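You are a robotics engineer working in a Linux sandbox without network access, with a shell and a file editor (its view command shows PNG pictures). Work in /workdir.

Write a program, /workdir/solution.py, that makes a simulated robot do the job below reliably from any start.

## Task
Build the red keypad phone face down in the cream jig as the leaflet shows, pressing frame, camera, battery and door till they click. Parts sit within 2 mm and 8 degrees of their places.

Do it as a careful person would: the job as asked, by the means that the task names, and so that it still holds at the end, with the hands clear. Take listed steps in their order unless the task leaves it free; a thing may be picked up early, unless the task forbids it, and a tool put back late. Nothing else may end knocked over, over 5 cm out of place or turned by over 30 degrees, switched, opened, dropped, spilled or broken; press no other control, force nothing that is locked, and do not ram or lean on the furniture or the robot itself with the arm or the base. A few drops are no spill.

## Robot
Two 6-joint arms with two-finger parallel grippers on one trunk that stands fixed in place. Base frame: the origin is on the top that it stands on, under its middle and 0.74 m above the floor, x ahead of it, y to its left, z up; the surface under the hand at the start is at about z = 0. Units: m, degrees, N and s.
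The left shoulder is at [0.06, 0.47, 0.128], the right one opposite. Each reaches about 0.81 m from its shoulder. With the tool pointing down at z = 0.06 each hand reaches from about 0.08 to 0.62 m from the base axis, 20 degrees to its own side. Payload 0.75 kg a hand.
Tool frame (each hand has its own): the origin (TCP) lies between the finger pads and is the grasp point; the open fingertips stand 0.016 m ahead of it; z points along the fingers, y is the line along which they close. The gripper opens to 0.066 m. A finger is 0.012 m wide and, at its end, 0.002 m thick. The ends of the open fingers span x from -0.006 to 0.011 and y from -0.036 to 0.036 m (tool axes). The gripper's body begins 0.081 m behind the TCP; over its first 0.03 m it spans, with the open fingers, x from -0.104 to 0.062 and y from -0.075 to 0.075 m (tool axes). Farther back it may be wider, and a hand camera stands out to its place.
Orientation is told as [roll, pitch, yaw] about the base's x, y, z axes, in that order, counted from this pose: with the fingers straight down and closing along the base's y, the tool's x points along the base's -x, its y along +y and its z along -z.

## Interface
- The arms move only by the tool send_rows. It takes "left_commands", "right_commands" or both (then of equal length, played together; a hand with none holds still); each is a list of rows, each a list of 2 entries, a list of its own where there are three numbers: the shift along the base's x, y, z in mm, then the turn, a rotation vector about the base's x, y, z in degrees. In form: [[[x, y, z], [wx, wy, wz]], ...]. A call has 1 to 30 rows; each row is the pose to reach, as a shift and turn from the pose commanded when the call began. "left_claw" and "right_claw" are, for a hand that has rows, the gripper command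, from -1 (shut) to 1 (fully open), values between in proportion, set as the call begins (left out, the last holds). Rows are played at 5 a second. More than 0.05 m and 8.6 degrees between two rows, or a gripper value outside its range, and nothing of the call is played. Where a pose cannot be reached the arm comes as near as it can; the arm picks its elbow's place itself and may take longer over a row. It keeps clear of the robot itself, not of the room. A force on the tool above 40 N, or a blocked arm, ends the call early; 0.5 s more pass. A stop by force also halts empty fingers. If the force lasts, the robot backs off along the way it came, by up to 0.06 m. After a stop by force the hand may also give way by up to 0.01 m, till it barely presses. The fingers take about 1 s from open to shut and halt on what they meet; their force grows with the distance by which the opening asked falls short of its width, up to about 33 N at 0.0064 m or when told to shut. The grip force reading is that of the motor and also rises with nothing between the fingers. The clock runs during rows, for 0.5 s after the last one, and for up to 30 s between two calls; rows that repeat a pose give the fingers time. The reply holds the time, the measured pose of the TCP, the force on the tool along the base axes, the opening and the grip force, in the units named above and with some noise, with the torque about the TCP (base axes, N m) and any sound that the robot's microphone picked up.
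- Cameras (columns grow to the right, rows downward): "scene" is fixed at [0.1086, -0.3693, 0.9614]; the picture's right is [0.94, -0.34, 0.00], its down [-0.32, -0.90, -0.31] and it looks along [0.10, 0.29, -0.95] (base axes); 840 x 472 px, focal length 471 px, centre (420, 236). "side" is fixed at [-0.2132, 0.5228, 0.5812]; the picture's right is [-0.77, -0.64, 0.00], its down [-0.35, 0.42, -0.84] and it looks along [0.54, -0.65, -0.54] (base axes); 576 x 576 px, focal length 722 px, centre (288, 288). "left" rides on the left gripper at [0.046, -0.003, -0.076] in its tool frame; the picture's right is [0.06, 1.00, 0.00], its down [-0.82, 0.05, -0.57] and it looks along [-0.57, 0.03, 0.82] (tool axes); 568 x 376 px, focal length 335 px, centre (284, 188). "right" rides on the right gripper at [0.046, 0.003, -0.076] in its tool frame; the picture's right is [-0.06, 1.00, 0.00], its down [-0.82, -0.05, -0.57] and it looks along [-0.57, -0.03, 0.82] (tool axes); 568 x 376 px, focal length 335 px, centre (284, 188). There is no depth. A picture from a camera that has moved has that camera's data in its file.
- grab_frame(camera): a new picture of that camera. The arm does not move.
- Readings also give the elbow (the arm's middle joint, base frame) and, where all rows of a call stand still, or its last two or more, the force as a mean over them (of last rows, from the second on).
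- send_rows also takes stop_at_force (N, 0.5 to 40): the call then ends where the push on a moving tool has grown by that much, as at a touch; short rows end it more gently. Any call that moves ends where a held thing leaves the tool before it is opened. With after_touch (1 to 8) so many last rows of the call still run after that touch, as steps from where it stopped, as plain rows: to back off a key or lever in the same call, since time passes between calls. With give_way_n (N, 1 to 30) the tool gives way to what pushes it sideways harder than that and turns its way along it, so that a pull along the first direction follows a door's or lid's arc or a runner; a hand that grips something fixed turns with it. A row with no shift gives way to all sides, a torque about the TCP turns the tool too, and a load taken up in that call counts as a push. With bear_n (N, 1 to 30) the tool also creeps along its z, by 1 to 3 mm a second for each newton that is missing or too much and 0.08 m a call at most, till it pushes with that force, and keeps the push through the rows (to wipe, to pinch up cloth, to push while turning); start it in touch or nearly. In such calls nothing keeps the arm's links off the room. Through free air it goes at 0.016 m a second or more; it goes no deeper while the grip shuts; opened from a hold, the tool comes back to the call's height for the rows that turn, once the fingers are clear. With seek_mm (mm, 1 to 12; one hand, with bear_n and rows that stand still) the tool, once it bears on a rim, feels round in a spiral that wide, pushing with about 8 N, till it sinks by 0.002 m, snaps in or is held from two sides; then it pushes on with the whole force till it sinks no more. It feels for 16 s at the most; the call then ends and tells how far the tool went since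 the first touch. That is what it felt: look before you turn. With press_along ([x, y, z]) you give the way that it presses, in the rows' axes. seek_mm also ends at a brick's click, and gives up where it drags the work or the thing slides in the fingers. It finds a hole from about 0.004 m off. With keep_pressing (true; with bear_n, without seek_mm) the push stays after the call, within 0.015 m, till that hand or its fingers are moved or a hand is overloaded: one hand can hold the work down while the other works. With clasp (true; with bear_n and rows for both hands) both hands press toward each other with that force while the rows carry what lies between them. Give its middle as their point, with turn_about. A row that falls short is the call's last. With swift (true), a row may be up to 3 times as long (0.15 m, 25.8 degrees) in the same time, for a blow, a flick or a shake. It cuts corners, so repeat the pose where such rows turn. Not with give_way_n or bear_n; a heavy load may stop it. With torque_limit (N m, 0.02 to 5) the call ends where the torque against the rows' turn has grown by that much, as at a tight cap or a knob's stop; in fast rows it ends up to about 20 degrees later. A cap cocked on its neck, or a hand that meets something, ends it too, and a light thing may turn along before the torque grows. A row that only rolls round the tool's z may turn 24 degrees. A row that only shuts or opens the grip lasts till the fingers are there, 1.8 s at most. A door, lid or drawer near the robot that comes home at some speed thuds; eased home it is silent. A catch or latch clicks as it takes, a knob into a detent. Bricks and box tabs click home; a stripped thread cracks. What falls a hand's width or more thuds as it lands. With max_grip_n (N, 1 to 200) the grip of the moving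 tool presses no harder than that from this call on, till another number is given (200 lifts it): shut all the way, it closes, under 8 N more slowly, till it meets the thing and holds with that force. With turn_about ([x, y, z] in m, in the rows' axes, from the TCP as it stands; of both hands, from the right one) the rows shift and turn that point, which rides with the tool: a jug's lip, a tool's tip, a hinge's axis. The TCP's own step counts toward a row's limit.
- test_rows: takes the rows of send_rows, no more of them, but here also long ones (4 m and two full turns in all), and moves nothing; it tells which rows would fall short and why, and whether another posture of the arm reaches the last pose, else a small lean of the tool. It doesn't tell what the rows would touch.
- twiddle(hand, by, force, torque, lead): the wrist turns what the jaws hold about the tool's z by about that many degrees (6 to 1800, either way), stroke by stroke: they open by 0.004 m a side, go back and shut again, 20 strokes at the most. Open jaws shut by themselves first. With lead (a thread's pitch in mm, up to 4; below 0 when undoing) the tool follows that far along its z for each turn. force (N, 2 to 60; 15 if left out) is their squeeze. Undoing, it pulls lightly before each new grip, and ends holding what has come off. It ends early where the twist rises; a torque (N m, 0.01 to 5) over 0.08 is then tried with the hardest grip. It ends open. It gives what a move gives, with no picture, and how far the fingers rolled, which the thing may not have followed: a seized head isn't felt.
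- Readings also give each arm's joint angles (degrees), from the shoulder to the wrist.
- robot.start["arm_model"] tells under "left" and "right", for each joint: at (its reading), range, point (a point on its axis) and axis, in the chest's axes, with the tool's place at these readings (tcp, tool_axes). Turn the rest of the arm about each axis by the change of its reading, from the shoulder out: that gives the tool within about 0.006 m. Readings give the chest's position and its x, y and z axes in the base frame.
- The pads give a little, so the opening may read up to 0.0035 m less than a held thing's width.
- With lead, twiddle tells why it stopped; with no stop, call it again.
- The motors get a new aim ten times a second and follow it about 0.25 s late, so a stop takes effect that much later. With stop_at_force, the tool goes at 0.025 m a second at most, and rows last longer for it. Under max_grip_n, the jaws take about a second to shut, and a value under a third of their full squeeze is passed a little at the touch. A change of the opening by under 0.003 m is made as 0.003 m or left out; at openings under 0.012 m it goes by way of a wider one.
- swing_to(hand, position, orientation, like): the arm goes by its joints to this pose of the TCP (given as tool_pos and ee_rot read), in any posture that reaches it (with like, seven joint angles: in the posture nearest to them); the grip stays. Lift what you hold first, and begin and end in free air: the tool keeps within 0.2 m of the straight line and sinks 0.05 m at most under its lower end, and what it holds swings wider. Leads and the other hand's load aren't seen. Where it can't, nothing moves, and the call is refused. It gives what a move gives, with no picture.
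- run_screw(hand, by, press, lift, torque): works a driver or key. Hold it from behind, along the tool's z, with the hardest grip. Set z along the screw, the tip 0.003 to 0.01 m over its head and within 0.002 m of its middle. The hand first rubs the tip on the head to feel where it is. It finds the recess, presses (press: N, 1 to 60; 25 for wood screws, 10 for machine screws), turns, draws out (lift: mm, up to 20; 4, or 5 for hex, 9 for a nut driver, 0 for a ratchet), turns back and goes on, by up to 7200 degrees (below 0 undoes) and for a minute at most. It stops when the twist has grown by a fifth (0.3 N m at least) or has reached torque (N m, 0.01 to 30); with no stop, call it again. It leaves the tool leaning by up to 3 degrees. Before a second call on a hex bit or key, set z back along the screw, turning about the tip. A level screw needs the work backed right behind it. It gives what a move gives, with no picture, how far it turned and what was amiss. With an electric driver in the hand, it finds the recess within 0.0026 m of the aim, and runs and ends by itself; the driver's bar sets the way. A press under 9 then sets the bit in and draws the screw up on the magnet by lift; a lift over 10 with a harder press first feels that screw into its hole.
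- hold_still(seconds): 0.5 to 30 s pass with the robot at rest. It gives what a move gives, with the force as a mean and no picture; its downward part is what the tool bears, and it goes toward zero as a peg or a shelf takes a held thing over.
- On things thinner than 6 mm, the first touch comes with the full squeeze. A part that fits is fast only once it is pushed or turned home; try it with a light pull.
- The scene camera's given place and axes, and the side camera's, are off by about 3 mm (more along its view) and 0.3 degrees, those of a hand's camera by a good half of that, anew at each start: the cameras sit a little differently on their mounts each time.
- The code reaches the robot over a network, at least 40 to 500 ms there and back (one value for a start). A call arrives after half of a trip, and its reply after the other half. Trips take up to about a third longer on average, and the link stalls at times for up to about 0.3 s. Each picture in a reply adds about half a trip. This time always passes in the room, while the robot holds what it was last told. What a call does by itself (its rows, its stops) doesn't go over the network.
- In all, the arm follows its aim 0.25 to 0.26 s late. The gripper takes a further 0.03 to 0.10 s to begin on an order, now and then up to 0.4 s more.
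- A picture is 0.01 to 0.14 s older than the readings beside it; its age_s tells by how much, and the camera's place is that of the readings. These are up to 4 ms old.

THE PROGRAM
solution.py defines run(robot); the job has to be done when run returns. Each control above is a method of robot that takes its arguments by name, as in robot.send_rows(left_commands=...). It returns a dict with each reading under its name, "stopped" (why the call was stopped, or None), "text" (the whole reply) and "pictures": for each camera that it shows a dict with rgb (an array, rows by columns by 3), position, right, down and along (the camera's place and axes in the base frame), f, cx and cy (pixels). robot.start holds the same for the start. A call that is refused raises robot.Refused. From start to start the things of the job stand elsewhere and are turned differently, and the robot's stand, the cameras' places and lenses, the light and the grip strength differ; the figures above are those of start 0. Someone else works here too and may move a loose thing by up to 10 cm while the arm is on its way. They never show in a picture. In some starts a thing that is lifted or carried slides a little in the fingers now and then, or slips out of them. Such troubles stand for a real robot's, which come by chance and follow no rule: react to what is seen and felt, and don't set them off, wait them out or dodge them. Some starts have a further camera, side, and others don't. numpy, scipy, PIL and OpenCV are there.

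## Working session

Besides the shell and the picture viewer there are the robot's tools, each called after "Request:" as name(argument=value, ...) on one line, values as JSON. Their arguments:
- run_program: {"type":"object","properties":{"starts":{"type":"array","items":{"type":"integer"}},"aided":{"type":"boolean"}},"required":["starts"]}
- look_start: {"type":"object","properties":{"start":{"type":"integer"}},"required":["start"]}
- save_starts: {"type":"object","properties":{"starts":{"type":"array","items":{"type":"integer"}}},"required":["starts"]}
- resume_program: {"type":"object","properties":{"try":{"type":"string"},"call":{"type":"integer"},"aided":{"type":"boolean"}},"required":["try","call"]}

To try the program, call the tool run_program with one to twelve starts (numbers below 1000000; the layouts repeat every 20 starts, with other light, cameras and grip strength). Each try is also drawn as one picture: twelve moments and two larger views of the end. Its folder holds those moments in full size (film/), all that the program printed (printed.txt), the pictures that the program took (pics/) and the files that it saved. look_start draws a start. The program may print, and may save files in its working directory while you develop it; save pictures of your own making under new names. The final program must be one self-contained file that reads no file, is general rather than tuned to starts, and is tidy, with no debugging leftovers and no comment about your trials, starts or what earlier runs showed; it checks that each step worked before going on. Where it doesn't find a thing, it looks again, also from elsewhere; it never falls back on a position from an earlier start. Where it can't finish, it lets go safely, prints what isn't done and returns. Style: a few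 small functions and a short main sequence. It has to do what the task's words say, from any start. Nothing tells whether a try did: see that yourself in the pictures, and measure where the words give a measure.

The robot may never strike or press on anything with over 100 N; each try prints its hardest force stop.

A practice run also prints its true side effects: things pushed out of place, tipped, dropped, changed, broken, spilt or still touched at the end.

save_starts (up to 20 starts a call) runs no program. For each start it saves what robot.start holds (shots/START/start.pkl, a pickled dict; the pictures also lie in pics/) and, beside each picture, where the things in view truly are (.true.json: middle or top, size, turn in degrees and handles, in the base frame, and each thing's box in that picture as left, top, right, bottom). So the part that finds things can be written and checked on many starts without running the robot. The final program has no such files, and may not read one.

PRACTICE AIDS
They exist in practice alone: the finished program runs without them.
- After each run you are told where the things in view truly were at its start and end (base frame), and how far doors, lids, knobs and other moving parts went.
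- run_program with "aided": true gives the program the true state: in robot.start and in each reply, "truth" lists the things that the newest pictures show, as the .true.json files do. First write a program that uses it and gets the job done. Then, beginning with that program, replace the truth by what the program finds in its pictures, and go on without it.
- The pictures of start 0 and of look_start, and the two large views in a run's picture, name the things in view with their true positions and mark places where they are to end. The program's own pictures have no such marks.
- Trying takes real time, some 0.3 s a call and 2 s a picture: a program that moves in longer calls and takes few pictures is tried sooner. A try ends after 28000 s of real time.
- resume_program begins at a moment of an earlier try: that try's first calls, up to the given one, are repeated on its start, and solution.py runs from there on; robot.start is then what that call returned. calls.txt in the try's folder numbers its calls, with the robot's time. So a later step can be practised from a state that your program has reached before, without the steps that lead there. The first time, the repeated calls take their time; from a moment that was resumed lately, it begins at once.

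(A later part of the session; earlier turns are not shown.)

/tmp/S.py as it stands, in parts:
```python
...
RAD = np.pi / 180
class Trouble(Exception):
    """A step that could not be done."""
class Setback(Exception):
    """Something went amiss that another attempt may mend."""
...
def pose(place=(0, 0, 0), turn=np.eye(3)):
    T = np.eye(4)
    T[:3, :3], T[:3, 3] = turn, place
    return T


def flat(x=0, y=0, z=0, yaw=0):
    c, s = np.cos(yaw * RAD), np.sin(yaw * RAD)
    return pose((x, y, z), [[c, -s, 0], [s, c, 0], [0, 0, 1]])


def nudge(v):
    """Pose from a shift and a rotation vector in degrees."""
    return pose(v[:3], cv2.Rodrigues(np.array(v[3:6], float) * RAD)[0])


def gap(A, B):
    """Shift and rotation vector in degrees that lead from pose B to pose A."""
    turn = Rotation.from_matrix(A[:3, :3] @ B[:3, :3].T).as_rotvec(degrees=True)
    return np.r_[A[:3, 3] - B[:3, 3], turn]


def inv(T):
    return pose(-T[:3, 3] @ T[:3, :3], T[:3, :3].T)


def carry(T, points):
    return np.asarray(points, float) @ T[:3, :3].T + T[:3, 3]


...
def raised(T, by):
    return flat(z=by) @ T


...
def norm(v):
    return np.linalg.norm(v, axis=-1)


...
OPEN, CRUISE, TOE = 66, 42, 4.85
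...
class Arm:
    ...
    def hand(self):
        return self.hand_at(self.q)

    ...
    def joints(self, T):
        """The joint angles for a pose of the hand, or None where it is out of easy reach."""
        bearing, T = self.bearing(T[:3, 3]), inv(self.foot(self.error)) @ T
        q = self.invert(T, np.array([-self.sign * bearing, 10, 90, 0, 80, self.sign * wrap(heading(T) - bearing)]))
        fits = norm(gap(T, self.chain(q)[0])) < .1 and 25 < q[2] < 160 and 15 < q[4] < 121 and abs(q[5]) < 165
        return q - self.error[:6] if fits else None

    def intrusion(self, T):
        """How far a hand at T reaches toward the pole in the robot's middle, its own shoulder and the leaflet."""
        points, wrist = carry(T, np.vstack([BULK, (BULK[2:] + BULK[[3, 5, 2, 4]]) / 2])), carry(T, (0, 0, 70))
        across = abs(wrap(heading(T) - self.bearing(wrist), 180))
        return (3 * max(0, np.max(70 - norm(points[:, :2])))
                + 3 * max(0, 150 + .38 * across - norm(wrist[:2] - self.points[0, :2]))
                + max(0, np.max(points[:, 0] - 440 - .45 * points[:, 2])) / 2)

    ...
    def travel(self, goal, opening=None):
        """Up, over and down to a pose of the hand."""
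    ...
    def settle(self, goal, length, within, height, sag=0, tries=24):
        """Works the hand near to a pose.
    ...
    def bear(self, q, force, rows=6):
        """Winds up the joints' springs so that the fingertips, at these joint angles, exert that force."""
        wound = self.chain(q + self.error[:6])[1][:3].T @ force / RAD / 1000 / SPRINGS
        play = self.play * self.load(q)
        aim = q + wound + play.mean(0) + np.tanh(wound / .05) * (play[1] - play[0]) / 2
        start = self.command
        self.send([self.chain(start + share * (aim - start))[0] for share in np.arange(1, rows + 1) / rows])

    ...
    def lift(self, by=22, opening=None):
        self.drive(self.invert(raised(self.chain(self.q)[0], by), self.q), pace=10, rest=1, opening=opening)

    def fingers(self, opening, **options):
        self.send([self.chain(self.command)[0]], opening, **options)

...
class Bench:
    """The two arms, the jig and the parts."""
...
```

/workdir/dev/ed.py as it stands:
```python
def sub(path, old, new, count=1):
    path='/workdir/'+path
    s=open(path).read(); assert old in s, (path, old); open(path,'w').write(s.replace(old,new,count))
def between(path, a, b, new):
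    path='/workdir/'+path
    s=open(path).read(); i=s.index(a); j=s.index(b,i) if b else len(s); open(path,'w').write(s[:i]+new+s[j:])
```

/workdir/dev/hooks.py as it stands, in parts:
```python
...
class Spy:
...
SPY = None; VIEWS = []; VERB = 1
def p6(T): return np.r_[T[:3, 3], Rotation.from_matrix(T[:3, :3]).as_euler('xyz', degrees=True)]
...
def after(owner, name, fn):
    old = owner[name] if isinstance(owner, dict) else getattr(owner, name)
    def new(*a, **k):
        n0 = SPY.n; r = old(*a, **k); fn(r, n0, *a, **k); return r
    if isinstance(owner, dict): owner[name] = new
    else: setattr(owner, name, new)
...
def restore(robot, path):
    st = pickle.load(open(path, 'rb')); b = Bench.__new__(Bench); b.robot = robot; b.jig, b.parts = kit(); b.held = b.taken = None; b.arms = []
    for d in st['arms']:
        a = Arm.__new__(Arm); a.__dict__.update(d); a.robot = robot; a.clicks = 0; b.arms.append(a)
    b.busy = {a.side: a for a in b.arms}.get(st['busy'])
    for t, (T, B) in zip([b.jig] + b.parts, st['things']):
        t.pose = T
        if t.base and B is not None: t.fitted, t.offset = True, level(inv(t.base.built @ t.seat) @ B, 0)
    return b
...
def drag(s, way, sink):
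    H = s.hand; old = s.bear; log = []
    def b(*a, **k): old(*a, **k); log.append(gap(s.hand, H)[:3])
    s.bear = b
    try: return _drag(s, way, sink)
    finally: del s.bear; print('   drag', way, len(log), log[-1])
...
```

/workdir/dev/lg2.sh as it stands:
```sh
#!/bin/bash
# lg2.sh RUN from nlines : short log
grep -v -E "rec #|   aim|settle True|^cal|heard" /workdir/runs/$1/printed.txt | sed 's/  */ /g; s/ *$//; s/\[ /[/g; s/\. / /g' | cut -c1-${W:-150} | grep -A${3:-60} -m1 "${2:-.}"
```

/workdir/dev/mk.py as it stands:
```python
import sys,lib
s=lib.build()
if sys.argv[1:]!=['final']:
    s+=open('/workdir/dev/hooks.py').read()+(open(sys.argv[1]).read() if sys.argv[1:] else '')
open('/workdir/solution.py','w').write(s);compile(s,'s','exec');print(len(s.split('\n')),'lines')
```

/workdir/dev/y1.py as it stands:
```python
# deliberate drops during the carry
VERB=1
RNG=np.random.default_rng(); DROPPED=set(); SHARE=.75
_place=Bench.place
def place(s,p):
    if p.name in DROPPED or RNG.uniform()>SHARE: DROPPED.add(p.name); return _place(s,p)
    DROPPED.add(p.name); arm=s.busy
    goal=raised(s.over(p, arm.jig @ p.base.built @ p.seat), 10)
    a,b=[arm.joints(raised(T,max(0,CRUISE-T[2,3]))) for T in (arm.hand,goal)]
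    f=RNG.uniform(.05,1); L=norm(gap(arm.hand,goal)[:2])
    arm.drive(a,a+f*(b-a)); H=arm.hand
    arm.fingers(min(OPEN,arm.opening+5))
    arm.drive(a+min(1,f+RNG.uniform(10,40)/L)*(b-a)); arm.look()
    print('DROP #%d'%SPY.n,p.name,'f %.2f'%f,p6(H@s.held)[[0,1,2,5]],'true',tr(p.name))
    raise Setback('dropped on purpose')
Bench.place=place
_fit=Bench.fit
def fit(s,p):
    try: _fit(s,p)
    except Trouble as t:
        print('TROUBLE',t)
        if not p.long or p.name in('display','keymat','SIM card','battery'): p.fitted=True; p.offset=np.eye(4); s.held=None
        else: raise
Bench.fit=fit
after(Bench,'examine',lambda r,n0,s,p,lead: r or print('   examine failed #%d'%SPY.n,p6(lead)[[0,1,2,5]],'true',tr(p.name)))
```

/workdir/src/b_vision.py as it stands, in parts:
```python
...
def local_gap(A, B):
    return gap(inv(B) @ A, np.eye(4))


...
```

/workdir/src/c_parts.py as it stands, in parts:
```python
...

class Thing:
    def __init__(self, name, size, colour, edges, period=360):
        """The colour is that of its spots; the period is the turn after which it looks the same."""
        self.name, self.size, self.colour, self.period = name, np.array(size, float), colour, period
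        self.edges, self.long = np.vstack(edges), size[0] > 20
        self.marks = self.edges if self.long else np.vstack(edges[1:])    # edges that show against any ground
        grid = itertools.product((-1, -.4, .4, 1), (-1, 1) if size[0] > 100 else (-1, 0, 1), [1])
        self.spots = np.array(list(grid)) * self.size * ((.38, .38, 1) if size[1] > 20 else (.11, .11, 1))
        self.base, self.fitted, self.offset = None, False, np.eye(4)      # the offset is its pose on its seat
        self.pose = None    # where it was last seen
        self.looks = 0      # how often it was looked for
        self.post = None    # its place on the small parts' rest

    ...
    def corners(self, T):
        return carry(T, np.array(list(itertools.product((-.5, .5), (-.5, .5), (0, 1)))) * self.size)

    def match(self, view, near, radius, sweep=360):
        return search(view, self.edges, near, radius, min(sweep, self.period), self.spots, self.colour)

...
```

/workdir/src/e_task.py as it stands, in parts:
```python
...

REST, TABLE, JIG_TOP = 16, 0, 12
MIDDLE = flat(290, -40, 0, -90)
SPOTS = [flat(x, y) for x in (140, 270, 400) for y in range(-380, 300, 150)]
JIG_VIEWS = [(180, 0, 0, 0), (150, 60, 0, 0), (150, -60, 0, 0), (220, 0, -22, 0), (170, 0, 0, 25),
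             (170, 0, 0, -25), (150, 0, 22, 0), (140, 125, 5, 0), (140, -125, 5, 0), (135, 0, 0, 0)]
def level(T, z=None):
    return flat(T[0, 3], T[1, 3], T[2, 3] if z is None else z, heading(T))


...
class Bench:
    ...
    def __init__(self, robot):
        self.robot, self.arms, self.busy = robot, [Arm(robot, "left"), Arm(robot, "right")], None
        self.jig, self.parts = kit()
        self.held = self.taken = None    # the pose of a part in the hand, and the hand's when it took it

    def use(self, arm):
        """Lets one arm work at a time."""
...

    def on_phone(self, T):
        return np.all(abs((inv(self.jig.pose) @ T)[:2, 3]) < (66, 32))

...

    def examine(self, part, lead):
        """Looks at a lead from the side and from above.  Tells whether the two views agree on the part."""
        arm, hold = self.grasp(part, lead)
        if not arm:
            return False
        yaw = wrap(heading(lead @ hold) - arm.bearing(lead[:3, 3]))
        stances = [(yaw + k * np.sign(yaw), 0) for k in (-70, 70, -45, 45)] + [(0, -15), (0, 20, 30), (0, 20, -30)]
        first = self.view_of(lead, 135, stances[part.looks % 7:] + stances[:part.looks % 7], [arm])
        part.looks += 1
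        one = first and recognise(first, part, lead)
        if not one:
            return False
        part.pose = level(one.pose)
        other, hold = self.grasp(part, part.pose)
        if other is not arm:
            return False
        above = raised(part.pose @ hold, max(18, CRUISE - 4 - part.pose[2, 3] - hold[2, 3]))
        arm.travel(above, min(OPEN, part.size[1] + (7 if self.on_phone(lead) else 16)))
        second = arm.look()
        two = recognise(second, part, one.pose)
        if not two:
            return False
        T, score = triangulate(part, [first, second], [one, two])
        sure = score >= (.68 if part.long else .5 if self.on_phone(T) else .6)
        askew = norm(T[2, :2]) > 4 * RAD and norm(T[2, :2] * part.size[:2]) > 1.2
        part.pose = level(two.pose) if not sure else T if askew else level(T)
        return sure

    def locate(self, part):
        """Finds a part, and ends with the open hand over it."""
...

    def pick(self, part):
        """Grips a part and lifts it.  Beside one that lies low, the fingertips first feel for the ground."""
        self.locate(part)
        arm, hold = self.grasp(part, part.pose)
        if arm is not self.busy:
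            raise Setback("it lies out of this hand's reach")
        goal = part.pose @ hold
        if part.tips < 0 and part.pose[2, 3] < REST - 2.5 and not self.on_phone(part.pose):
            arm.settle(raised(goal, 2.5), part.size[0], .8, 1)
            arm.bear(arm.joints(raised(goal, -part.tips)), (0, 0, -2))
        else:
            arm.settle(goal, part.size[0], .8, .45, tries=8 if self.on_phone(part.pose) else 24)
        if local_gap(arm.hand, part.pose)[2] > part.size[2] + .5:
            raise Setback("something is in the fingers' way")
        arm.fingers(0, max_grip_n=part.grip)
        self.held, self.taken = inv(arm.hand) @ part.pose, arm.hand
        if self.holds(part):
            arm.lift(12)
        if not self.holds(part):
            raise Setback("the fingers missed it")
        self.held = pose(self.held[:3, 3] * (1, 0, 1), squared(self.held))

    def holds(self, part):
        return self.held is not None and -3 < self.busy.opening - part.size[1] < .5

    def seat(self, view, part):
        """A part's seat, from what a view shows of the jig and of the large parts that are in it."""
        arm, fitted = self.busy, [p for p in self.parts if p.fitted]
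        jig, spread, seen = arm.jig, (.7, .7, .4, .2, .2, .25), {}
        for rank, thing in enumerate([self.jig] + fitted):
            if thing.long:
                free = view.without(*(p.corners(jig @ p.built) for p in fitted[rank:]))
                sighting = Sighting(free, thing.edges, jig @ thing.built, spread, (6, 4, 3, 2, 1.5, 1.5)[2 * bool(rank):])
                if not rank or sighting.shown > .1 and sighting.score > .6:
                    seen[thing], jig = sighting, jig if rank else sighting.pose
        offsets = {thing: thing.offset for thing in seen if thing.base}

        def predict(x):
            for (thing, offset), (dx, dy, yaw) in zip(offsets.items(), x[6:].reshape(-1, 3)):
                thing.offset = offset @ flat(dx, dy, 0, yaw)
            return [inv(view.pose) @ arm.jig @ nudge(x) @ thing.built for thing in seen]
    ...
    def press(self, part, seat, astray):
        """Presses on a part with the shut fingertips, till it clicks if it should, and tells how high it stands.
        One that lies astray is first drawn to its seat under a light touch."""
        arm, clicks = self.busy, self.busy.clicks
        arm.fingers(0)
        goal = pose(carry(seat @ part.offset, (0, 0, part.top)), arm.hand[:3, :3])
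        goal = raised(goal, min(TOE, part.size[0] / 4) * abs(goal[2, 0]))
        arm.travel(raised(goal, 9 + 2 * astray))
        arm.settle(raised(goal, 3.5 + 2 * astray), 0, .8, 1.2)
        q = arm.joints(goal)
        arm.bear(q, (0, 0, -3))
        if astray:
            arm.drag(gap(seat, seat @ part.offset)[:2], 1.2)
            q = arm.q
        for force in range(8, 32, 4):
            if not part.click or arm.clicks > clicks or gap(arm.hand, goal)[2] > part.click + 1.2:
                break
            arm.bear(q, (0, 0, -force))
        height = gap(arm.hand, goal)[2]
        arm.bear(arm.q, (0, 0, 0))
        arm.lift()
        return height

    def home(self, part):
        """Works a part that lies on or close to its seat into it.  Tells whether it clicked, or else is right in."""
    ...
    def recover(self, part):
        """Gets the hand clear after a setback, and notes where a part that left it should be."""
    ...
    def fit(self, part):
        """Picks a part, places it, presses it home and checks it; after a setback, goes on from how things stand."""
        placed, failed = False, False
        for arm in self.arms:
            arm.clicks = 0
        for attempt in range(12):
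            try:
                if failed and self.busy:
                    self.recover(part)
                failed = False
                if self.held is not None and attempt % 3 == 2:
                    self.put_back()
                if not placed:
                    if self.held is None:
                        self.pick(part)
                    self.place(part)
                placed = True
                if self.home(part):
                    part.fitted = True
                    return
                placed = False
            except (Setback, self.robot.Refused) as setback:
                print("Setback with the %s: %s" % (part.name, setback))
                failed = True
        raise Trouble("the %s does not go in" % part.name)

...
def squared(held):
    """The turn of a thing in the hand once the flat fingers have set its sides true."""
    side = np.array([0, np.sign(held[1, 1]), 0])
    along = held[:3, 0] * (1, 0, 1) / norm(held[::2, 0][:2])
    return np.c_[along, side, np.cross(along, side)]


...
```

View /workdir/dev/a.png

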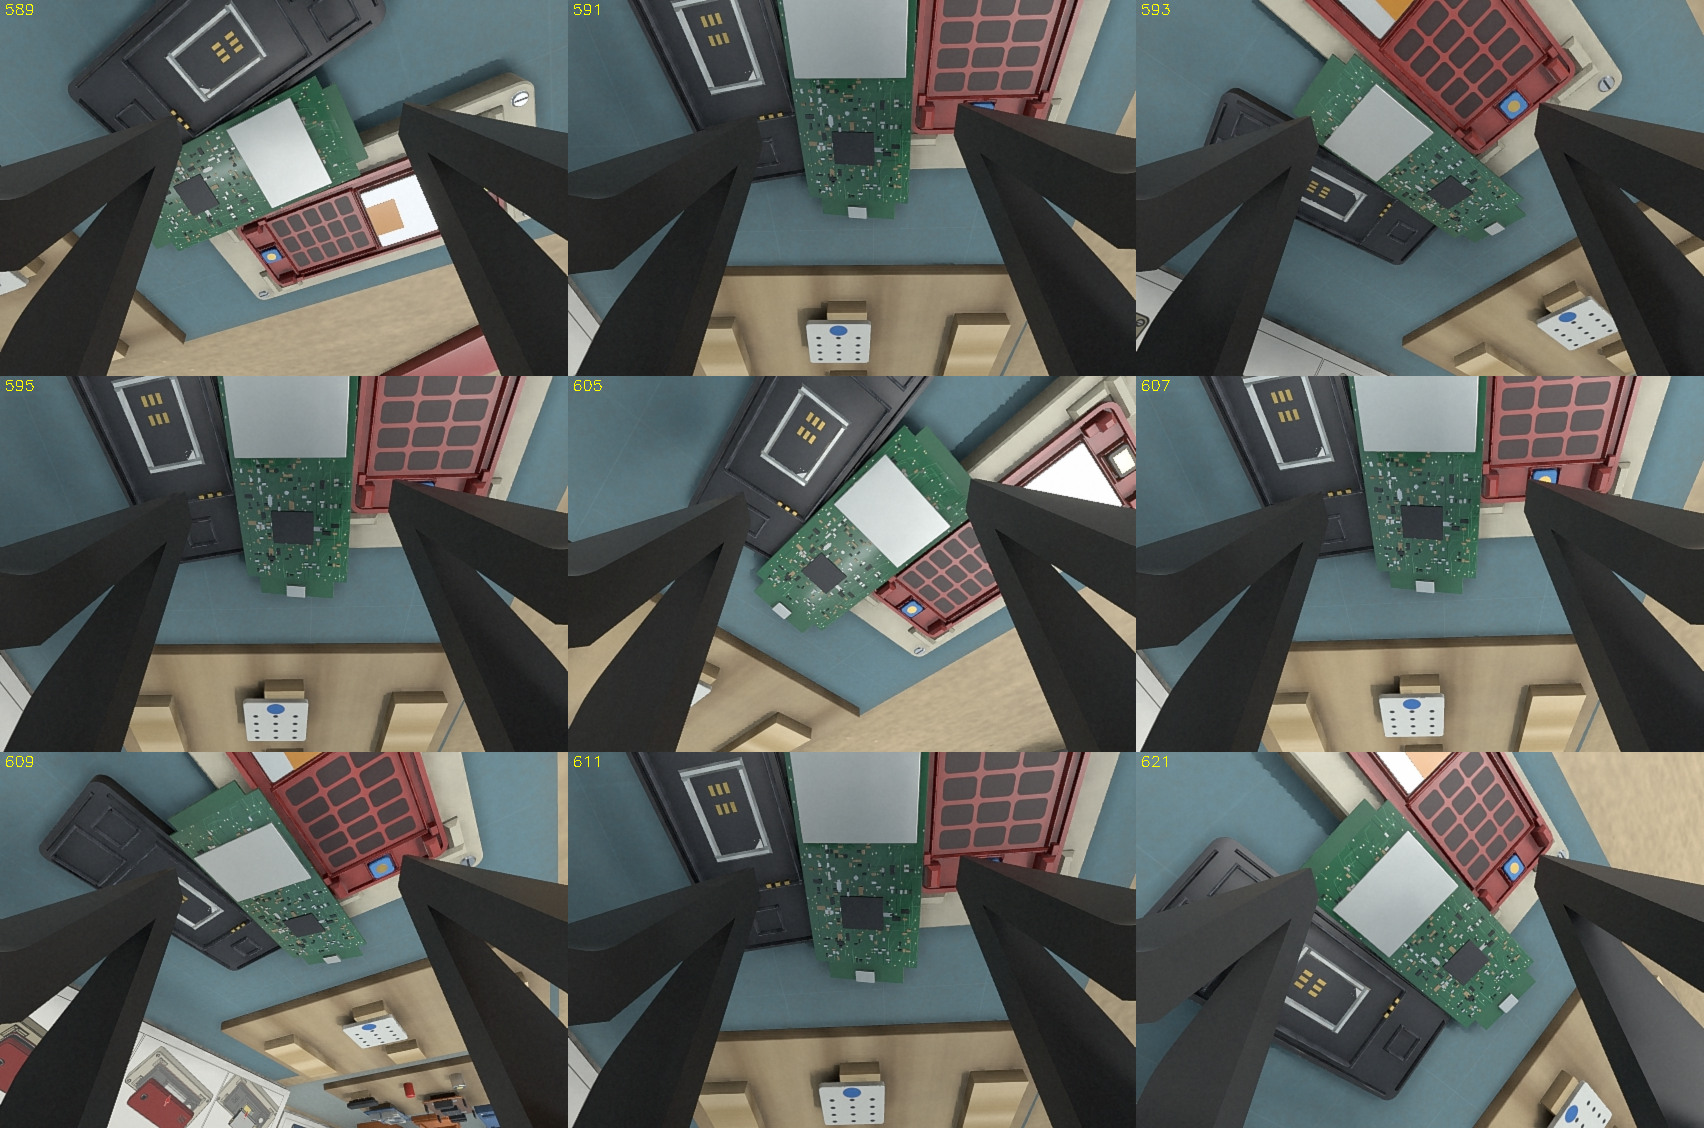

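```bash
cd /workdir/dev; sed -n '/DROP #185/,/#251/p' ../runs/040_start8/printed.txt | sed 's/  */ /g' | cut -c1-110 | head -40
```

```text
DROP #185 keymat f 0.25 [317.76 93.86 47.03 -92.74] true [316. 98. 16. 19. -92. 0.]
Setback with the keymat: dropped on purpose
 rec #192 keymat 0.99 [310.28 99.87 16.15 -0.01 0.19 -91.3 ]
 examine failed #192 [316.2 59.02 16. -92.44] true [316. 98. 16. 19. -92. 0.]
 rec #196 keymat 0.95 [318.79 92.6 15.74 0.04 -0.02 -92.89]
 examine failed #196 [310.28 99.87 16.15 -91.3 ] true [316. 98. 16. 19. -92. 0.]
 rec #200 keymat 0.95 [310.33 99.97 16.22 -0.03 0.34 -91.32]
 examine failed #200 [318.79 92.6 15.74 -92.89] true [316. 98. 16. 19. -92. 0.]
 rec #208 keymat 0.93 [310.03 100.04 16.06 -0.15 0.3 -91.18]
 examine failed #208 [318.04 93.36 16. -93.74] true [316. 98. 16. 19. -92. 0.]
 rec #212 keymat 1.00 [318.4 93.23 16.3 -0.17 0.13 -92.55]
 rec #214 keymat 0.94 [318.73 92.84 16.14 -0.6 0.03 -92.82]
 tri 0.82 [318.63 93.06 16.2 -0.26 -0.01 -92.71]
 located #214 keymat left [318.63 93.06 16.2 -92.71] true [316. 98. 16. 19. -92. 0.]
Setback with the keymat: it lies out of this hand's reach
 rec #220 keymat 0.94 [310.16 99.83 16.28 -0.14 0.24 -91.15]
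 examine failed #220 [318.63 93.06 16.2 -92.71] true [316. 98. 16. 19. -92. 0.]
 rec #224 keymat 0.99 [318.89 93.01 15.96 0.09 -0.21 -92.92]
 examine failed #224 [310.16 99.83 16.28 -91.15] true [316. 98. 16. 19. -92. 0.]
 rec #228 keymat 0.93 [310.28 99.88 16.03 -0.08 0.26 -91.24]
 examine failed #228 [318.89 93.01 15.96 -92.92] true [316. 98. 16. 19. -92. 0.]
 rec #236 keymat 0.91 [310.32 99.78 16.49 -0.08 0.15 -91.31]
 examine failed #236 [318.72 93.27 16. -93.66] true [316. 98. 16. 19. -92. 0.]
 rec #240 keymat 0.98 [318.08 92.84 15.77 -0.26 -0.37 -92.8 ]
 examine failed #240 [310.32 99.78 16.49 -91.31] true [316. 98. 16. 19. -92. 0.]
 rec #244 keymat 0.95 [310.09 99.59 16.39 0.02 0.08 -91.36]
 examine failed #244 [318.08 92.84 15.77 -92.8 ] true [316. 98. 16. 19. -92. 0.]
 rec #249 keymat 1.00 [318.48 93.23 15.94 -0.07 0.02 -92.57]
 rec #251 keymat 0.91 [318.27 92.84 16.13 -0.61 -0.06 -92.91]
```

```bash
cd /workdir/dev; cat > /tmp/e7.py <<'EOF'
from ed import *
F='src/e_task.py';B='src/b_vision.py';P='src/c_parts.py'
between(F,"    def on_phone(self, T):","    def examine(",'''    def ground(self, part, points):
        """The height of what is known to lie at these points, but for the part itself."""
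        jig, others = (self.busy or self.arms[0]).jig, [p for p in self.parts if p is not part and not p.fitted]
        boxes = [(jig, self.jig.size, JIG_TOP), (jig, self.parts[0].size, (jig @ part.built)[2, 3] + part.rim)]
        boxes += [(p.pose, p.size, p.pose[2, 3] + p.size[2]) for p in others if p.pose is not None]
        boxes += [(p.first, .7 * p.size, p.first[2, 3]) for p in self.parts if p.first is not None]
        return np.max([top * np.all(abs(carry(inv(T), points)[:, :2]) < size[:2] / 2 + 1, 1)
                       for T, size, top in boxes], 0)

    def grip_point(self, part, T):
        """Where along a part at T, and how high on it, the fingertips have the most room."""
        if part.propped(T):
            return 0, part.tips
        options = []
        for x in np.array([0, -.15, .15, -.3, .3]) * part.size[0] * (part.size[0] > 30):
            points = carry(T, [(x + dx, side * (part.size[1] / 2 + 3), 0) for dx in (-5, 5) for side in (-1, 1)])
            tips = max(part.tips, np.max(self.ground(part, points) - points[:, 2]))
            options.append((tips + abs(x) / 15, x, min(tips, max(part.tips, part.size[2] - 1.8))))
        return min(options)[1:]

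    def grasp(self, part, T, favoured=None):
        """The best arm for a part at T and its hand's pose on the part, or twice None.

        A hand that leans outward keeps the elbow bent, where the arm is steadier."""
        seat, (x, tips), options = self.jig.pose @ part.built, self.grip_point(part, T), [(np.inf, None, None)]
        for arm, turn, lean in itertools.product(self.arms, (0, 180), range(-21, 22, 3)):
            hold = flat(x, 0, tips + TOE * abs(lean) * RAD, turn) @ nudge((0, 0, 0, 0, lean, 0))
            qs = [arm.joints(raised(end @ hold, 25)) for end in (T, seat)]
            if all(q is not None and q[2] > 30 for q in qs):
                strain = 200 / qs[0][2] + 500 / qs[1][2] + sum(abs(q[5]) / 40 + max(0, q[2] - 130) / 10 for q in qs)
                strain += .25 * abs(lean) + 2 * max(0, abs(lean) - 15) + arm.intrusion(T @ hold)
                options.append((strain - 20 * (arm is favoured), arm, hold))
        return min(options, key=lambda option: option[0])[1:]

''')
sub(F,"""        other, hold = self.grasp(part, part.pose)
""","""        other, hold = self.grasp(part, part.pose, arm)
""")
sub(F,"(7 if self.on_phone(lead) else 16)","16")
sub(F,"(.68 if part.long else .5 if self.on_phone(T) else .6)","(.65 if part.long else .5)")
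between(F,"    def pick(self, part):","    def holds(",'''    def pick(self, part):
        """Grips a part and lifts it.  Beside one that lies on something, the fingertips first feel for that."""
        self.locate(part)
        if self.missed and not part.propped(part.pose):
            self.shove(part)
            self.locate(part)
        arm, self.missed = self.busy, True
        for T in (part.pose, level(part.pose)):
            other, hold = self.grasp(part, T, arm)
            if other is arm:
                break
        else:
            raise Setback("it lies out of this hand's reach")
        goal = T @ hold
        if not part.propped(T):
            arm.fingers(part.size[1] + 7)
            arm.settle(goal @ flat(z=part.size[2] + 1 - hold[2, 3]), part.size[0], .8, 1)
        if part.propped(T) or self.grip_point(part, T)[1] > .5:
            arm.settle(goal, part.size[0], .8, .45, tries=24 if part.propped(T) else 8)
        else:
            arm.bear(arm.joints(goal), (0, 0, -2))
        if local_gap(arm.hand, part.pose)[2] > part.size[2] + .5:
            raise Setback("something is in the fingers' way")
        arm.fingers(0, max_grip_n=part.grip)
        self.held, self.taken = inv(arm.hand) @ part.pose, arm.hand
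        if not self.holds(part):
            raise Setback("the fingers missed it")
        self.held, self.missed = pose(self.held[:3, 3] * (1, 0, 1), squared(self.held)), False
        part.first = part.pose if part.first is None else part.first
        arm.lift(12)
        if not self.holds(part):
            raise Setback("it slipped")

    def touch(self, part, T, margin):
        """Sets the shut fingertips lightly on the middle of a part at T.  Gives the hand's pose for that."""
        arm = self.busy
        arm.fingers(0)
        goal = pose(carry(T, (0, 0, part.top)), arm.hand[:3, :3])
        goal = raised(goal, min(TOE, part.size[0] / 4) * abs(goal[2, 0]))
        arm.travel(raised(goal, 9 + margin))
        arm.settle(raised(goal, 3.5 + margin), 0, .8, 1.2)
        arm.bear(arm.joints(goal), (0, 0, -3))
        return goal

    def shove(self, part):
        """Draws a part that the fingers cannot get at toward free ground."""
        arm, room = self.busy, np.vstack([part.corners(part.pose @ flat(y=y)) for y in (-6, 0, 6)])
        shifts = [flat(*carry(flat(yaw=yaw), (20, 0, 0))) for yaw in range(0, 360, 30)]
        shift = min(shifts, key=lambda T: self.ground(part, np.vstack([carry(T, room), carry(T @ T, room)])).sum())
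        self.touch(part, part.pose, 2)
        arm.drag(shift[:2, 3], REST)
        arm.bear(arm.q, (0, 0, 0))
        arm.lift()
        part.pose = level(shift @ part.pose)

''')
between(F,"        arm.fingers(0)\n        goal = pose(carry(seat @ part.offset","        for force in range(8, 32, 4):",'''        goal = self.touch(part, seat @ part.offset, 2 * astray)
        if astray:
            arm.drag(gap(seat, seat @ part.offset)[:2], 1.2)
        q = arm.q if astray else arm.joints(goal)
''')
sub(F,"""                    self.recover(part)
                failed = False
""","""                    self.recover(part)
                    placed = self.held is None and norm(gap(part.pose, self.busy.jig @ part.built)[:2]) < 5
                failed = False
""")
sub(F,"""                placed = True
                if self.home(part):""","""                if self.home(part):""")
sub(F,"""                placed = False
            except""","""                placed, part.offset = False, np.eye(4)
            except""")
sub(F,"""when it took it
""","""when it took it
        self.missed = False              # whether the last grip failed
""")
sub(P,"        self.pose = None    # where it was last seen\n        self.looks = 0      # how often it was looked for\n        self.post = None    #",
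"        self.pose = self.first = None    # where it was last seen, and where it was first taken from\n        self.looks = 0                   # how often it was looked for\n        self.post = None                 #")
sub(P,"    def match(self",'''    def propped(self, T):
        """Whether at T it lies on its own post."""
        return T[2, 3] > REST - 2.5 and (self.first is None or norm(gap(T, self.first)[:2]) < 4)

    def match(self''')
sub(P,"class Thing:","REST, TABLE, JIG_TOP = 16, 0, 12\n\n\nclass Thing:")
sub(F,"REST, TABLE, JIG_TOP = 16, 0, 12\n","")
sub('dev/hooks.py',"b.held = b.taken = None;","b.held = b.taken = None; b.missed = False;")
EOF
PYTHONPATH=. python /tmp/e7.py; grep -n "on_phone" ../src/*.py; sed -n '/    def press/,/def squared/p' ../src/e_task.py
```

```text
    def press(self, part, seat, astray):
        """Presses on a part with the shut fingertips, till it clicks if it should, and tells how high it stands.
        One that lies astray is first drawn to its seat under a light touch."""
        arm, clicks = self.busy, self.busy.clicks
        goal = self.touch(part, seat @ part.offset, 2 * astray)
        if astray:
            arm.drag(gap(seat, seat @ part.offset)[:2], 1.2)
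        q = arm.q if astray else arm.joints(goal)
        for force in range(8, 32, 4):
            if not part.click or arm.clicks > clicks or gap(arm.hand, goal)[2] > part.click + 1.2:
                break
            arm.bear(q, (0, 0, -force))
        height = gap(arm.hand, goal)[2]
        arm.bear(arm.q, (0, 0, 0))
        arm.lift()
        return height

    def home(self, part):
        """Works a part that lies on or close to its seat into it.  Tells whether it clicked, or else is right in."""
        arm = self.busy
        seat, miss = self.inspect(part)
        astray = miss > .9
        for allowed in (1.4, 1.4, 1.6, 1.6, 2, 2):
            if miss > 4.5 and not arm.clicks:
                break
            height = self.press(part, seat, astray and not arm.clicks)
            seat, miss = self.inspect(part)
            if arm.clicks if part.click else not astray and miss + max(height, 0) < allowed:
                return True
            astray = not astray
        return False

    def put_back(self):
        """Sets what the hand holds down where it was taken."""
        arm = self.busy
        arm.travel(raised(self.taken, 8))
        arm.settle(raised(self.taken, 1), 0, 1, 1, tries=8)
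        self.held = None
        arm.fingers(arm.opening + 8)
        arm.lift()

    def recover(self, part):
        """Gets the hand clear after a setback, and notes where a part that left it should be."""
        arm = self.busy
        if self.held is not None and ("left the tool" in (arm.reply["stopped"] or "") or not self.holds(part)):
            part.pose, self.held = level(arm.hand @ self.held, min(REST, arm.hand[2, 3])), None
            arm.fingers(min(OPEN, max(arm.opening, part.size[1]) + 6))
        arm.lift(max(3, CRUISE + 10 - arm.hand[2, 3]))
        arm.anchor()

    def fit(self, part):
        """Picks a part, places it, presses it home and checks it; after a setback, goes on from how things stand."""
        placed, failed = False, False
        for arm in self.arms:
            arm.clicks = 0
        for attempt in range(12):
            try:
                if failed and self.busy:
                    self.recover(part)
                    placed = self.held is None and norm(gap(part.pose, self.busy.jig @ part.built)[:2]) < 5
                failed = False
                if self.held is not None and attempt % 3 == 2:
                    self.put_back()
                if not placed:
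                    if self.held is None:
                        self.pick(part)
                    self.place(part)
                if self.home(part):
                    part.fitted = True
                    return
                placed, part.offset = False, np.eye(4)
            except (Setback, self.robot.Refused) as setback:
                print("Setback with the %s: %s" % (part.name, setback))
                failed = True
        raise Trouble("the %s does not go in" % part.name)

    def leave(self):
        """Lets go of what is held and takes the hand out of the way."""
        if self.held is not None:
            self.put_back()
        self.use(None)


def squared(held):
```

```bash
cd /workdir/dev; cat >> y1.py <<'EOF'
after(Bench,'shove',lambda r,n0,s,p: print(' shoved #%d'%SPY.n,p6(p.pose)[[0,1,2,5]]))
_locate=Bench.locate
def locate(s,p):
    global N0
    N0=SPY.n; return _locate(s,p)
Bench.locate=locate
_ex=Bench.examine
def examine(s,p,lead):
    if SPY.n-N0>70: raise Trouble('looked too long for the '+p.name)
    return _ex(s,p,lead)
Bench.examine=examine
EOF
python mk.py y1.py
```

```text
1281 lines
```

Request:
run_program(starts=[3,8], aided=true)

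```text
start 3: the program ran to its end; ended at 810 s after 393 calls; force stops 0; side effects: none; picture: runs/041_start3/film.png
truly, at the start (base frame, m): front housing middle [0.122, 0.035, 0.02], turned -68.0 degrees; rubber keymat middle [0.18, 0.098, 0.018], turned -68.0 degrees; display module middle [0.209, 0.028, 0.018], turned -68.0 degrees; earpiece middle [0.159, -0.267, 0.018], turned -97.0 degrees; microphone middle [0.154, -0.317, 0.018], turned -97.0 degrees; keypad circuit board middle [0.269, 0.094, 0.017], turned -68.0 degrees; loudspeaker middle [0.233, -0.276, 0.018], turned -97.0 degrees; vibration motor middle [0.227, -0.33, 0.018], turned -97.0 degrees; sim card middle [0.221, -0.38, 0.016], turned -97.0 degrees; middle frame middle [0.103, -0.123, 0.005], turned 133.0 degrees; camera module middle [0.148, -0.366, 0.019], turned -97.0 degrees; keypad battery middle [0.305, -0.334, 0.019], turned -97.0 degrees; battery door middle [0.436, -0.049, 0.004], turned -118.0 degrees; top cap middle [0.455, 0.51, 0.013], turned -90.0 degrees; bottom cap middle [0.365, 0.51, 0.005], turned -90.0 degrees; charging board middle [0.396, 0.36, 0.021], turned -90.0 degrees
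truly, at the end (base frame, m): front housing middle [0.26, -0.09, 0.016], turned -90.0 degrees; rubber keymat middle [0.26, -0.068, 0.015], turned -90.0 degrees; display module middle [0.26, -0.113, 0.015], turned -90.0 degrees; earpiece middle [0.26, -0.14, 0.015], turned -90.0 degrees; microphone middle [0.26, -0.042, 0.015], turned -90.0 degrees; keypad circuit board middle [0.305, 0.008, 0.01], turned -53.0 degrees; loudspeaker middle [0.233, -0.276, 0.018], turned -96.0 degrees; vibration motor middle [0.227, -0.331, 0.018], turned -96.0 degrees; sim card middle [0.221, -0.381, 0.016], turned -96.0 degrees; middle frame middle [0.103, -0.123, 0.005], turned 133.0 degrees; camera module middle [0.148, -0.367, 0.019], turned -96.0 degrees; keypad battery middle [0.305, -0.334, 0.019], turned -96.0 degrees; battery door middle [0.436, -0.049, 0.004], turned -118.0 degrees; spring plate middle [0.24, 0.36, 0.018], turned -90.0 degrees; copper contact plate middle [0.318, 0.36, 0.021], turned -90.0 degrees; small parts rest middle [0.235, -0.327, 0.008], turned -96.0 degrees

start 8: the program ran to its end; ended at 2101 s after 1246 calls; force stops 0; side effects: none; picture: runs/041_start8/film.png
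truly, at the start (base frame, m): front housing middle [0.233, 0.127, 0.02], turned -91.0 degrees; rubber keymat middle [0.312, 0.163, 0.018], turned -91.0 degrees; display module middle [0.31, 0.087, 0.018], turned -91.0 degrees; earpiece middle [0.162, -0.256, 0.018], turned -100.0 degrees; keypad circuit board middle [0.391, 0.124, 0.017], turned -91.0 degrees; loudspeaker middle [0.235, -0.268, 0.018], turned -100.0 degrees; vibration motor middle [0.226, -0.322, 0.018], turned -100.0 degrees; sim card middle [0.217, -0.372, 0.016], turned -100.0 degrees; middle frame middle [0.348, -0.065, 0.005], turned 99.0 degrees; camera module middle [0.145, -0.354, 0.019], turned -100.0 degrees; keypad battery middle [0.303, -0.33, 0.019], turned -100.0 degrees; battery door middle [0.091, -0.108, 0.004], turned -65.0 degrees; housing parts rest middle [0.313, 0.126, 0.008], turned -91.0 degrees; keypad phone leaflet middle [0.559, 0.013, 0.133], turned -91.0 degrees; small parts rest middle [0.234, -0.319, 0.008], turned -100.0 degrees; torch module middle [0.29, 0.265, 0.014], turned -90.0 degrees
truly, at the end (base frame, m): front housing middle [0.26, -0.09, 0.016], turned -90.0 degrees; rubber keymat middle [0.26, -0.068, 0.015], turned -90.0 degrees; display module middle [0.26, -0.112, 0.015], turned -90.0 degrees; earpiece middle [0.262, -0.153, 0.014], turned -17.0 degrees; keypad circuit board middle [0.26, -0.091, 0.018], turned -90.0 degrees; loudspeaker middle [0.309, -0.048, 0.002], turned -80.0 degrees; vibration motor middle [0.272, -0.042, 0.025], turned -65.0 degrees; sim card middle [0.501, -0.186, 0.0], turned -66.0 degrees; middle frame middle [0.26, -0.09, 0.02], turned -90.0 degrees; camera module middle [0.26, -0.132, 0.024], turned -90.0 degrees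; keypad battery middle [0.26, -0.09, 0.025], turned -90.0 degrees; battery door middle [0.26, -0.09, 0.025], turned -90.0 degrees; spring plate middle [0.24, 0.36, 0.018], turned -90.0 degrees; copper contact plate middle [0.318, 0.36, 0.021], turned -90.0 degrees; small parts rest middle [0.234, -0.319, 0.008], turned -100.0 degrees; circuit parts rest middle [0.318, 0.325, 0.008], turned -90.0 degrees
```

```bash
cd /workdir/dev; cat > lg3.sh <<'EOF'
#!/bin/bash
# lg3.sh RUN from n : very short log of a drop test
W=${W:-125} ./lg2.sh $1 "${2:-.}" 2000 | grep -v -E "^ tri|^ inspect|^ press|^ settle|^ picked|on purpose" | sed 's/Setback with the [a-zA-Z ]*:/  SB/; s/\.[0-9]*\([] ]\)/\1/g' | awk '/examine failed/{n++; next} {if(n)printf "(%d looks failed) ",n; n=0; print}' | head -${3:-70}
EOF
chmod +x lg3.sh; ./lg3.sh 041_start3 . 30; echo; ./lg3.sh 041_start8 . 100
```

```text
(1 looks failed)  located #54 front housing left [138 45 15 -96] true [138 44 8 31 -96 9]
DROP #65 front housing f 0 [204 -41 47 -94] true [199 -46 0 28 -96 11]
 located #74 front housing right [193 -47 10 -96] true [199 -46 0 28 -96 11]
FIT #103 t202 front housing
(2 looks failed)  located #115 display right [203 25 16 -68] true [209 28 16 19 -68 0]
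FIT #143 t270 display
 located #147 keymat right [180 96 17 -65] true [185 99 16 19 -66 0]
DROP #163 keymat f 0 [229 27 52 -77] true [234 30 8 21 -77 15]
 located #170 keymat right [229 26 13 -77] true [234 30 8 21 -77 15]
FIT #197 t368 keymat
(2 looks failed)  located #209 microphone right [146 -320 16 -95] true [154 -317 16 19 -97 0]
FIT #241 t442 microphone
 located #245 earpiece right [152 -270 16 -96] true [159 -267 16 19 -97 0]
DROP #259 earpiece f 0 [175 -239 50 -95] true [183 -236 0 3 -95 0]
(1 looks failed)  located #270 earpiece right [176 -238 0 -95] true [183 -236 0 3 -95 0]
FIT #298 t534 earpiece
 located #302 circuit board right [263 90 17 -68] true [269 94 16 19 -68 0]
DROP #315 circuit board f 0 [274 9 50 -79] true [305 8 0 19 -53 9]
(6 looks failed) TROUBLE the circuit board is not to be found
Stopped: the circuit board is not to be found Not fitted: circuit board, middle frame, camera, vibration motor, loudspeaker, 

 located #48 front housing right [227 128 16 -90] true [233 127 16 23 -91 0]
  SB the fingers missed it
 located #60 front housing right [227 128 16 -90] true [233 127 16 23 -91 0]
DROP #79 front housing f 0 [262 2 48 -89] true [267 0 8 25 -90 5]
 located #86 front housing right [261 1 12 -89] true [267 0 8 25 -90 5]
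FIT #123 t200 front housing
 located #127 display right [305 89 16 -90] true [310 87 16 19 -91 0]
DROP #157 display f 0 [257 -108 46 -89] true [260 -112 13 16 -90 0]
FIT #172 t275 display
 located #178 keymat left [315 158 16 -92 ] true [312 163 16 19 -91 0]
DROP #187 keymat f 0 [313 48 48 -92] true [311 53 1 20 -104 21]
 located #196 keymat right [305 55 10 -103] true [311 53 1 20 -104 21]
FIT #225 t373 keymat
(3 looks failed)  located #242 microphone right [150 -304 15 -99] true [154 -305 16 19 -100 0]
DROP #252 microphone f 0 [208 -172 69 -94] true [212 -174 0 3 -95 0]
 located #259 microphone right [208 -172 -0 -93] true [212 -174 0 3 -95 0]
FIT #295 t476 microphone
 located #299 earpiece right [158 -254 16 -98] true [162 -256 16 19 -100 0]
DROP #306 earpiece f 0 [246 -148 46 -90] true [263 -157 12 15 -17 0]
FIT #320 t514 earpiece
 located #326 circuit board left [394 118 16 -91] true [391 124 16 19 -91 0]
DROP #337 circuit board f 0 [378 63 45 -92] true [376 66 0 27 -92 13]
 located #346 circuit board right [370 68 12 -91] true [376 66 0 27 -92 13]
FIT #381 t611 circuit board
 located #385 middle frame right [343 -63 0 99] true [348 -65 0 9 99 0]
DROP #398 middle frame f 0 [336 -63 40 112] true [341 -66 0 9 112 0]
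 located #405 middle frame right [336 -63 0 112] true [341 -66 0 9 112 0]
FIT #440 t704 middle frame
 located #444 camera right [142 -353 15 -99 ] true [145 -354 16 22 -100 0]
DROP #474 camera f 0 [191 -263 58 -93] true [213 -267 8 14 -93 0]
(1 looks failed)  located #485 camera right [209 -265 8 -92] true [213 -267 8 14 -93 0]
FIT #520 t818 camera
 located #524 vibration motor right [222 -321 16 -99] true [226 -322 16 19 -100 0]
DROP #535 vibration motor f 0 [273 -174 60 -93] true [278 -175 0 3 -93 0]
(1 looks failed)  located #546 vibration motor right [274 -173 0 -93] true [278 -175 0 3 -93 0]
FIT #580 t908 vibration motor
 located #584 loudspeaker right [232 -267 16 -99] true [236 -268 16 21 -100 0]
DROP #593 loudspeaker f 0 [248 -67 47 -90] true [254 -78 23 27 -90 0]
 located #602 loudspeaker right [249 -77 22 -89] true [254 -78 23 27 -90 0]
FIT #634 t987 loudspeaker
(2 looks failed)  located #647 SIM card right [214 -370 16 -99 ] true [217 -372 16 17 -100 0]
DROP #656 SIM card f 0 [267 -124 49 -90] true [275 -128 23 27 -109 11]
 located #663 SIM card right [270 -126 25 -108] true [275 -128 23 27 -109 11]
  SB the fingers missed it
 located #674 SIM card right [269 -127 24 -103] true [274 -129 22 27 -104 12]
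 drag [20 0] 11 [29 -18 -9]
 shoved #692 [289 -127 24 -103]
 located #696 SIM card right [301 -130 0 -85] true [305 -132 0 1 -86 0]
  SB the arm does not follow
 located #706 SIM card right [300 -130 2 -84] true [305 -132 0 1 -86 0]
 drag [20 0] 13 [22 -5 0]
 shoved #726 [320 -130 2 -84]
 located #730 SIM card right [323 -137 0 -82] true [327 -139 0 1 -83 0]
  SB the fingers missed it
(1 looks failed)  located #746 SIM card right [322 -137 1 -82] true [327 -139 0 1 -83 0]
 drag [20 0] 15 [22 -8 0]
 shoved #771 [342 -137 1 -82]
 located #775 SIM card right [345 -146 0 -79] true [350 -148 0 1 -80 0]
  SB the fingers missed it
 located #789 SIM card right [344 -146 0 -79] true [348 -149 0 1 -80 0]
 drag [20 0] 16 [21 -7 0]
 shoved #814 [364 -146 0 -79]
 located #818 SIM card right [365 -154 0 -76] true [370 -157 0 1 -76 0]
  SB the fingers missed it
 located #830 SIM card right [365 -155 0 -76] true [370 -157 0 1 -76 0]
 drag [20 0] 20 [21 -7 0]
 shoved #857 [385 -155 0 -76]
 located #861 SIM card right [386 -163 0 -72] true [391 -166 0 1 -73 0]
  SB the fingers missed it
(1 looks failed)  located #877 SIM card right [386 -163 0 -72] true [390 -166 0 1 -73 0]
 drag [20 0] 15 [21 -7 0]
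 shoved #901 [406 -163 0 -72]
 located #905 SIM card right [408 -171 1 -70] true [413 -174 0 1 -71 0]
  SB the fingers missed it
 located #917 SIM card right [408 -172 1 -70] true [413 -174 0 1 -71 0]
 drag [20 0] 16 [22 -3 0]
 shoved #940 [428 -172 1 -70]
 located #944 SIM card right [431 -175 0 -68] true [435 -178 0 1 -69 0]
  SB the fingers missed it
 located #958 SIM card right [431 -176 0 -69] true [435 -178 0 1 -70 0]
 drag [20 0] 16 [22 -5 0]
 shoved #980 [451 -176 0 -69]
 located #984 SIM card right [453 -182 0 -66] true [457 -184 0 1 -67 0]
  SB the fingers missed it
 located #997 SIM card right [452 -182 0 -67] true [456 -185 0 1 -68 0]
 drag [20 0] 15 [22 -3 0]
 shoved #1019 [472 -182 0 -67]
 located #1023 SIM card right [476 -185 0 -66] true [480 -188 0 1 -67 0]
  SB the fingers missed it
 located #1035 SIM card right [475 -186 1 -65] true [479 -188 0 1 -66 0]
 drag [20 0] 16 [22 2 0]
 shoved #1058 [495 -186 1 -65]
 located #1062 SIM card right [497 -183 0 -65] true [501 -186 0 1 -66 0]
  SB something is in the fingers' way
TROUBLE the SIM card does not go in
 located #1071 battery right [300 -329 17 -99] true [303 -330 16 21 -100 0]
FIT #1102 t1726 battery
(11 looks failed)  located #1157 battery door right [86 -107 1 -64] true [91 -108 0 8 -65 0]
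DROP #1170 battery door f 0 [129 -94 41 -71] true [133 -94 0 8 -73 0]
(4 looks failed)  located #1202 battery door right [128 -93 0 -72] true [133 -94 0 8 -73 0]
```

```bash
cd /workdir/dev; L() { sed -n "/$2/,/$3/p" ../runs/$1/printed.txt | grep -v "settle True\|   aim" | sed 's/  */ /g; s/\.[0-9]*\([] ]\)/\1/g' | cut -c1-${5:-120} | head -${4:-20}; echo; }; L 041_start8 "located #48" "located #60" 8; L 041_start8 "FIT #225" "located #242"; L 041_start8 "located #602" "located #647" 24;  L 041_start8 "FIT #1102" "located #1157" 16;  L 041_start3 "FIT #103" "located #115"; L 041_start3 "DROP #315" "TROUBLE"
```

```text
 located #48 front housing right [227 128 16 -90] true [233 127 16 23 -91 0]
Setback with the front housing: the fingers missed it
 rec #58 front housing 0 [227 128 16 -0 0 -90]
 rec #60 front housing 0 [227 128 16 0 0 -90]
 tri 0 [227 128 16 -0 0 -90]
 located #60 front housing right [227 128 16 -90] true [233 127 16 23 -91 0]
 located #485 camera right [ 209 -265 8 -92] true [ 213 -267 8 14 -93 0]
 picked #490 width 8 force 21 hold [ 0 -0 0 0 -0 180 ]

FIT #225 t373 keymat
 rec #227 microphone None None
 examine failed #227 [ 150 -305 16 -99] true [ 154 -305 16 19 -100 0]
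 rec #231 microphone None None
 examine failed #231 [ 150 -304 16 -99] true [ 154 -305 16 19 -100 0]
 rec #233 microphone None None
 examine failed #233 [ 159 -255 16 -99] true [ 154 -305 16 19 -100 0]
 rec #240 microphone 1 [ 150 -304 16 0 -0 -98]
 rec #242 microphone 1 [ 150 -304 15 0 -0 -101]
 tri 1 [ 150 -304 15 1 -0 -99]
 located #242 microphone right [ 150 -304 15 -99] true [ 154 -305 16 19 -100 0]

 located #602 loudspeaker right [249 -77 22 -89] true [254 -78 23 27 -90 0]
 picked #610 width 17 force 6 hold [ 0 -0 -2 0 -0 180 ]
 inspect #626 miss 0 0 0 [ 0 -0 -0 ] true [ 251 -49 21 26 -102 0]
 press #632 height -0 F 3
 inspect #634 miss 0 0 0 [ 0 -0 0 ] true [ 251 -50 21 26 -102 0]
FIT #634 t987 loudspeaker
 rec #636 SIM card None None
 examine failed #636 [ 214 -371 16 -99] true [ 217 -372 16 17 -100 0]
 rec #640 SIM card None None
 examine failed #640 [ 215 -370 16 -99] true [ 217 -372 16 17 -100 0]
 rec #645 SIM card 1 [ 215 -369 14 0 0 -98]
 rec #647 SIM card 1 [ 214 -370 16 0 -0 -99]
 tri 1 [ 214 -370 16 -0 -1 -99 ]
 located #647 SIM card right [ 214 -370 16 -99 ] true [ 217 -372 16 17 -100 0]

FIT #1102 t1726 battery
 rec #1104 battery door 0 [ 86 -107 0 -0 1 -64 ]
 rec #1106 battery door 0 [ 87 -108 0 -0 0 -64]
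 tri 0 [ 86 -107 1 -0 0 -64]
 examine failed #1106 [ 90 -107 0 -66 ] true [ 91 -108 0 8 -65 0]
 rec #1108 battery door 0 [ 86 -106 0 -0 1 -64]
 rec #1110 battery door 1 [ 87 -108 0 -0 0 -64 ]
 tri 0 [ 86 -107 1 -0 0 -64]
 examine failed #1110 [ 87 -108 0 -64] true [ 91 -108 0 8 -65 0]
 rec #1112 battery door 0 [ 86 -107 0 -0 1 -64]
 rec #1114 battery door 1 [ 87 -108 0 -0 0 -64]
 tri 0 [ 86 -107 1 -0 0 -64]
 examine failed #1114 [ 87 -108 0 -64 ] true [ 91 -108 0 8 -65 0]
 rec #1118 battery door 0 [ 86 -107 0 -0 1 -64]
 rec #1120 battery door 1 [ 87 -108 0 -0 0 -64 ]
 tri 0 [ 86 -107 1 -0 0 -64]

FIT #103 t202 front housing
 rec #105 display 0 [204 25 15 -2 0 -67]
 rec #107 display 0 [203 25 16 -1 -0 -68]
 tri 0 [203 24 17 -3 -0 -68]
 examine failed #107 [214 25 0 -66] true [209 28 16 19 -68 0]
 rec #109 display 0 [202 24 15 2 0 -68]
 rec #111 display 0 [203 25 15 1 -0 -68]
 tri 0 [203 24 17 3 -0 -68]
 examine failed #111 [203 25 16 -68] true [209 28 16 19 -68 0]
 rec #113 display 0 [204 25 15 -1 0 -67]
 rec #115 display 0 [203 25 16 -1 -0 -68]
 tri 0 [203 25 16 -2 0 -68]
 located #115 display right [203 25 16 -68] true [209 28 16 19 -68 0]

DROP #315 circuit board f 0 [274 9 50 -79] true [305 8 0 19 -53 9]
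Setback with the circuit board: dropped on purpose
 rec #320 circuit board 0 [298 4 8 0 8 -52 ]
 rec #322 circuit board 0 [299 5 8 0 9 -52]
 tri 0 [299 4 8 0 8 -52]
 examine failed #322 [270 -20 16 -83] true [305 8 0 19 -53 9]
 rec #324 circuit board None None
 examine failed #324 [299 5 8 -52] true [305 8 0 19 -53 9]
 rec #332 circuit board None None
 examine failed #332 [307 6 0 -50] true [305 8 0 19 -53 9]
 rec #337 circuit board None None
 examine failed #337 [308 8 0 -57] true [305 8 0 19 -53 9]
 rec #345 circuit board None None
 examine failed #345 [304 10 16 -54] true [305 8 0 19 -53 9]
 rec #349 circuit board None None
 examine failed #349 [296 0 16 -58] true [305 8 0 19 -53 9]
TROUBLE the circuit board is not to be found
```

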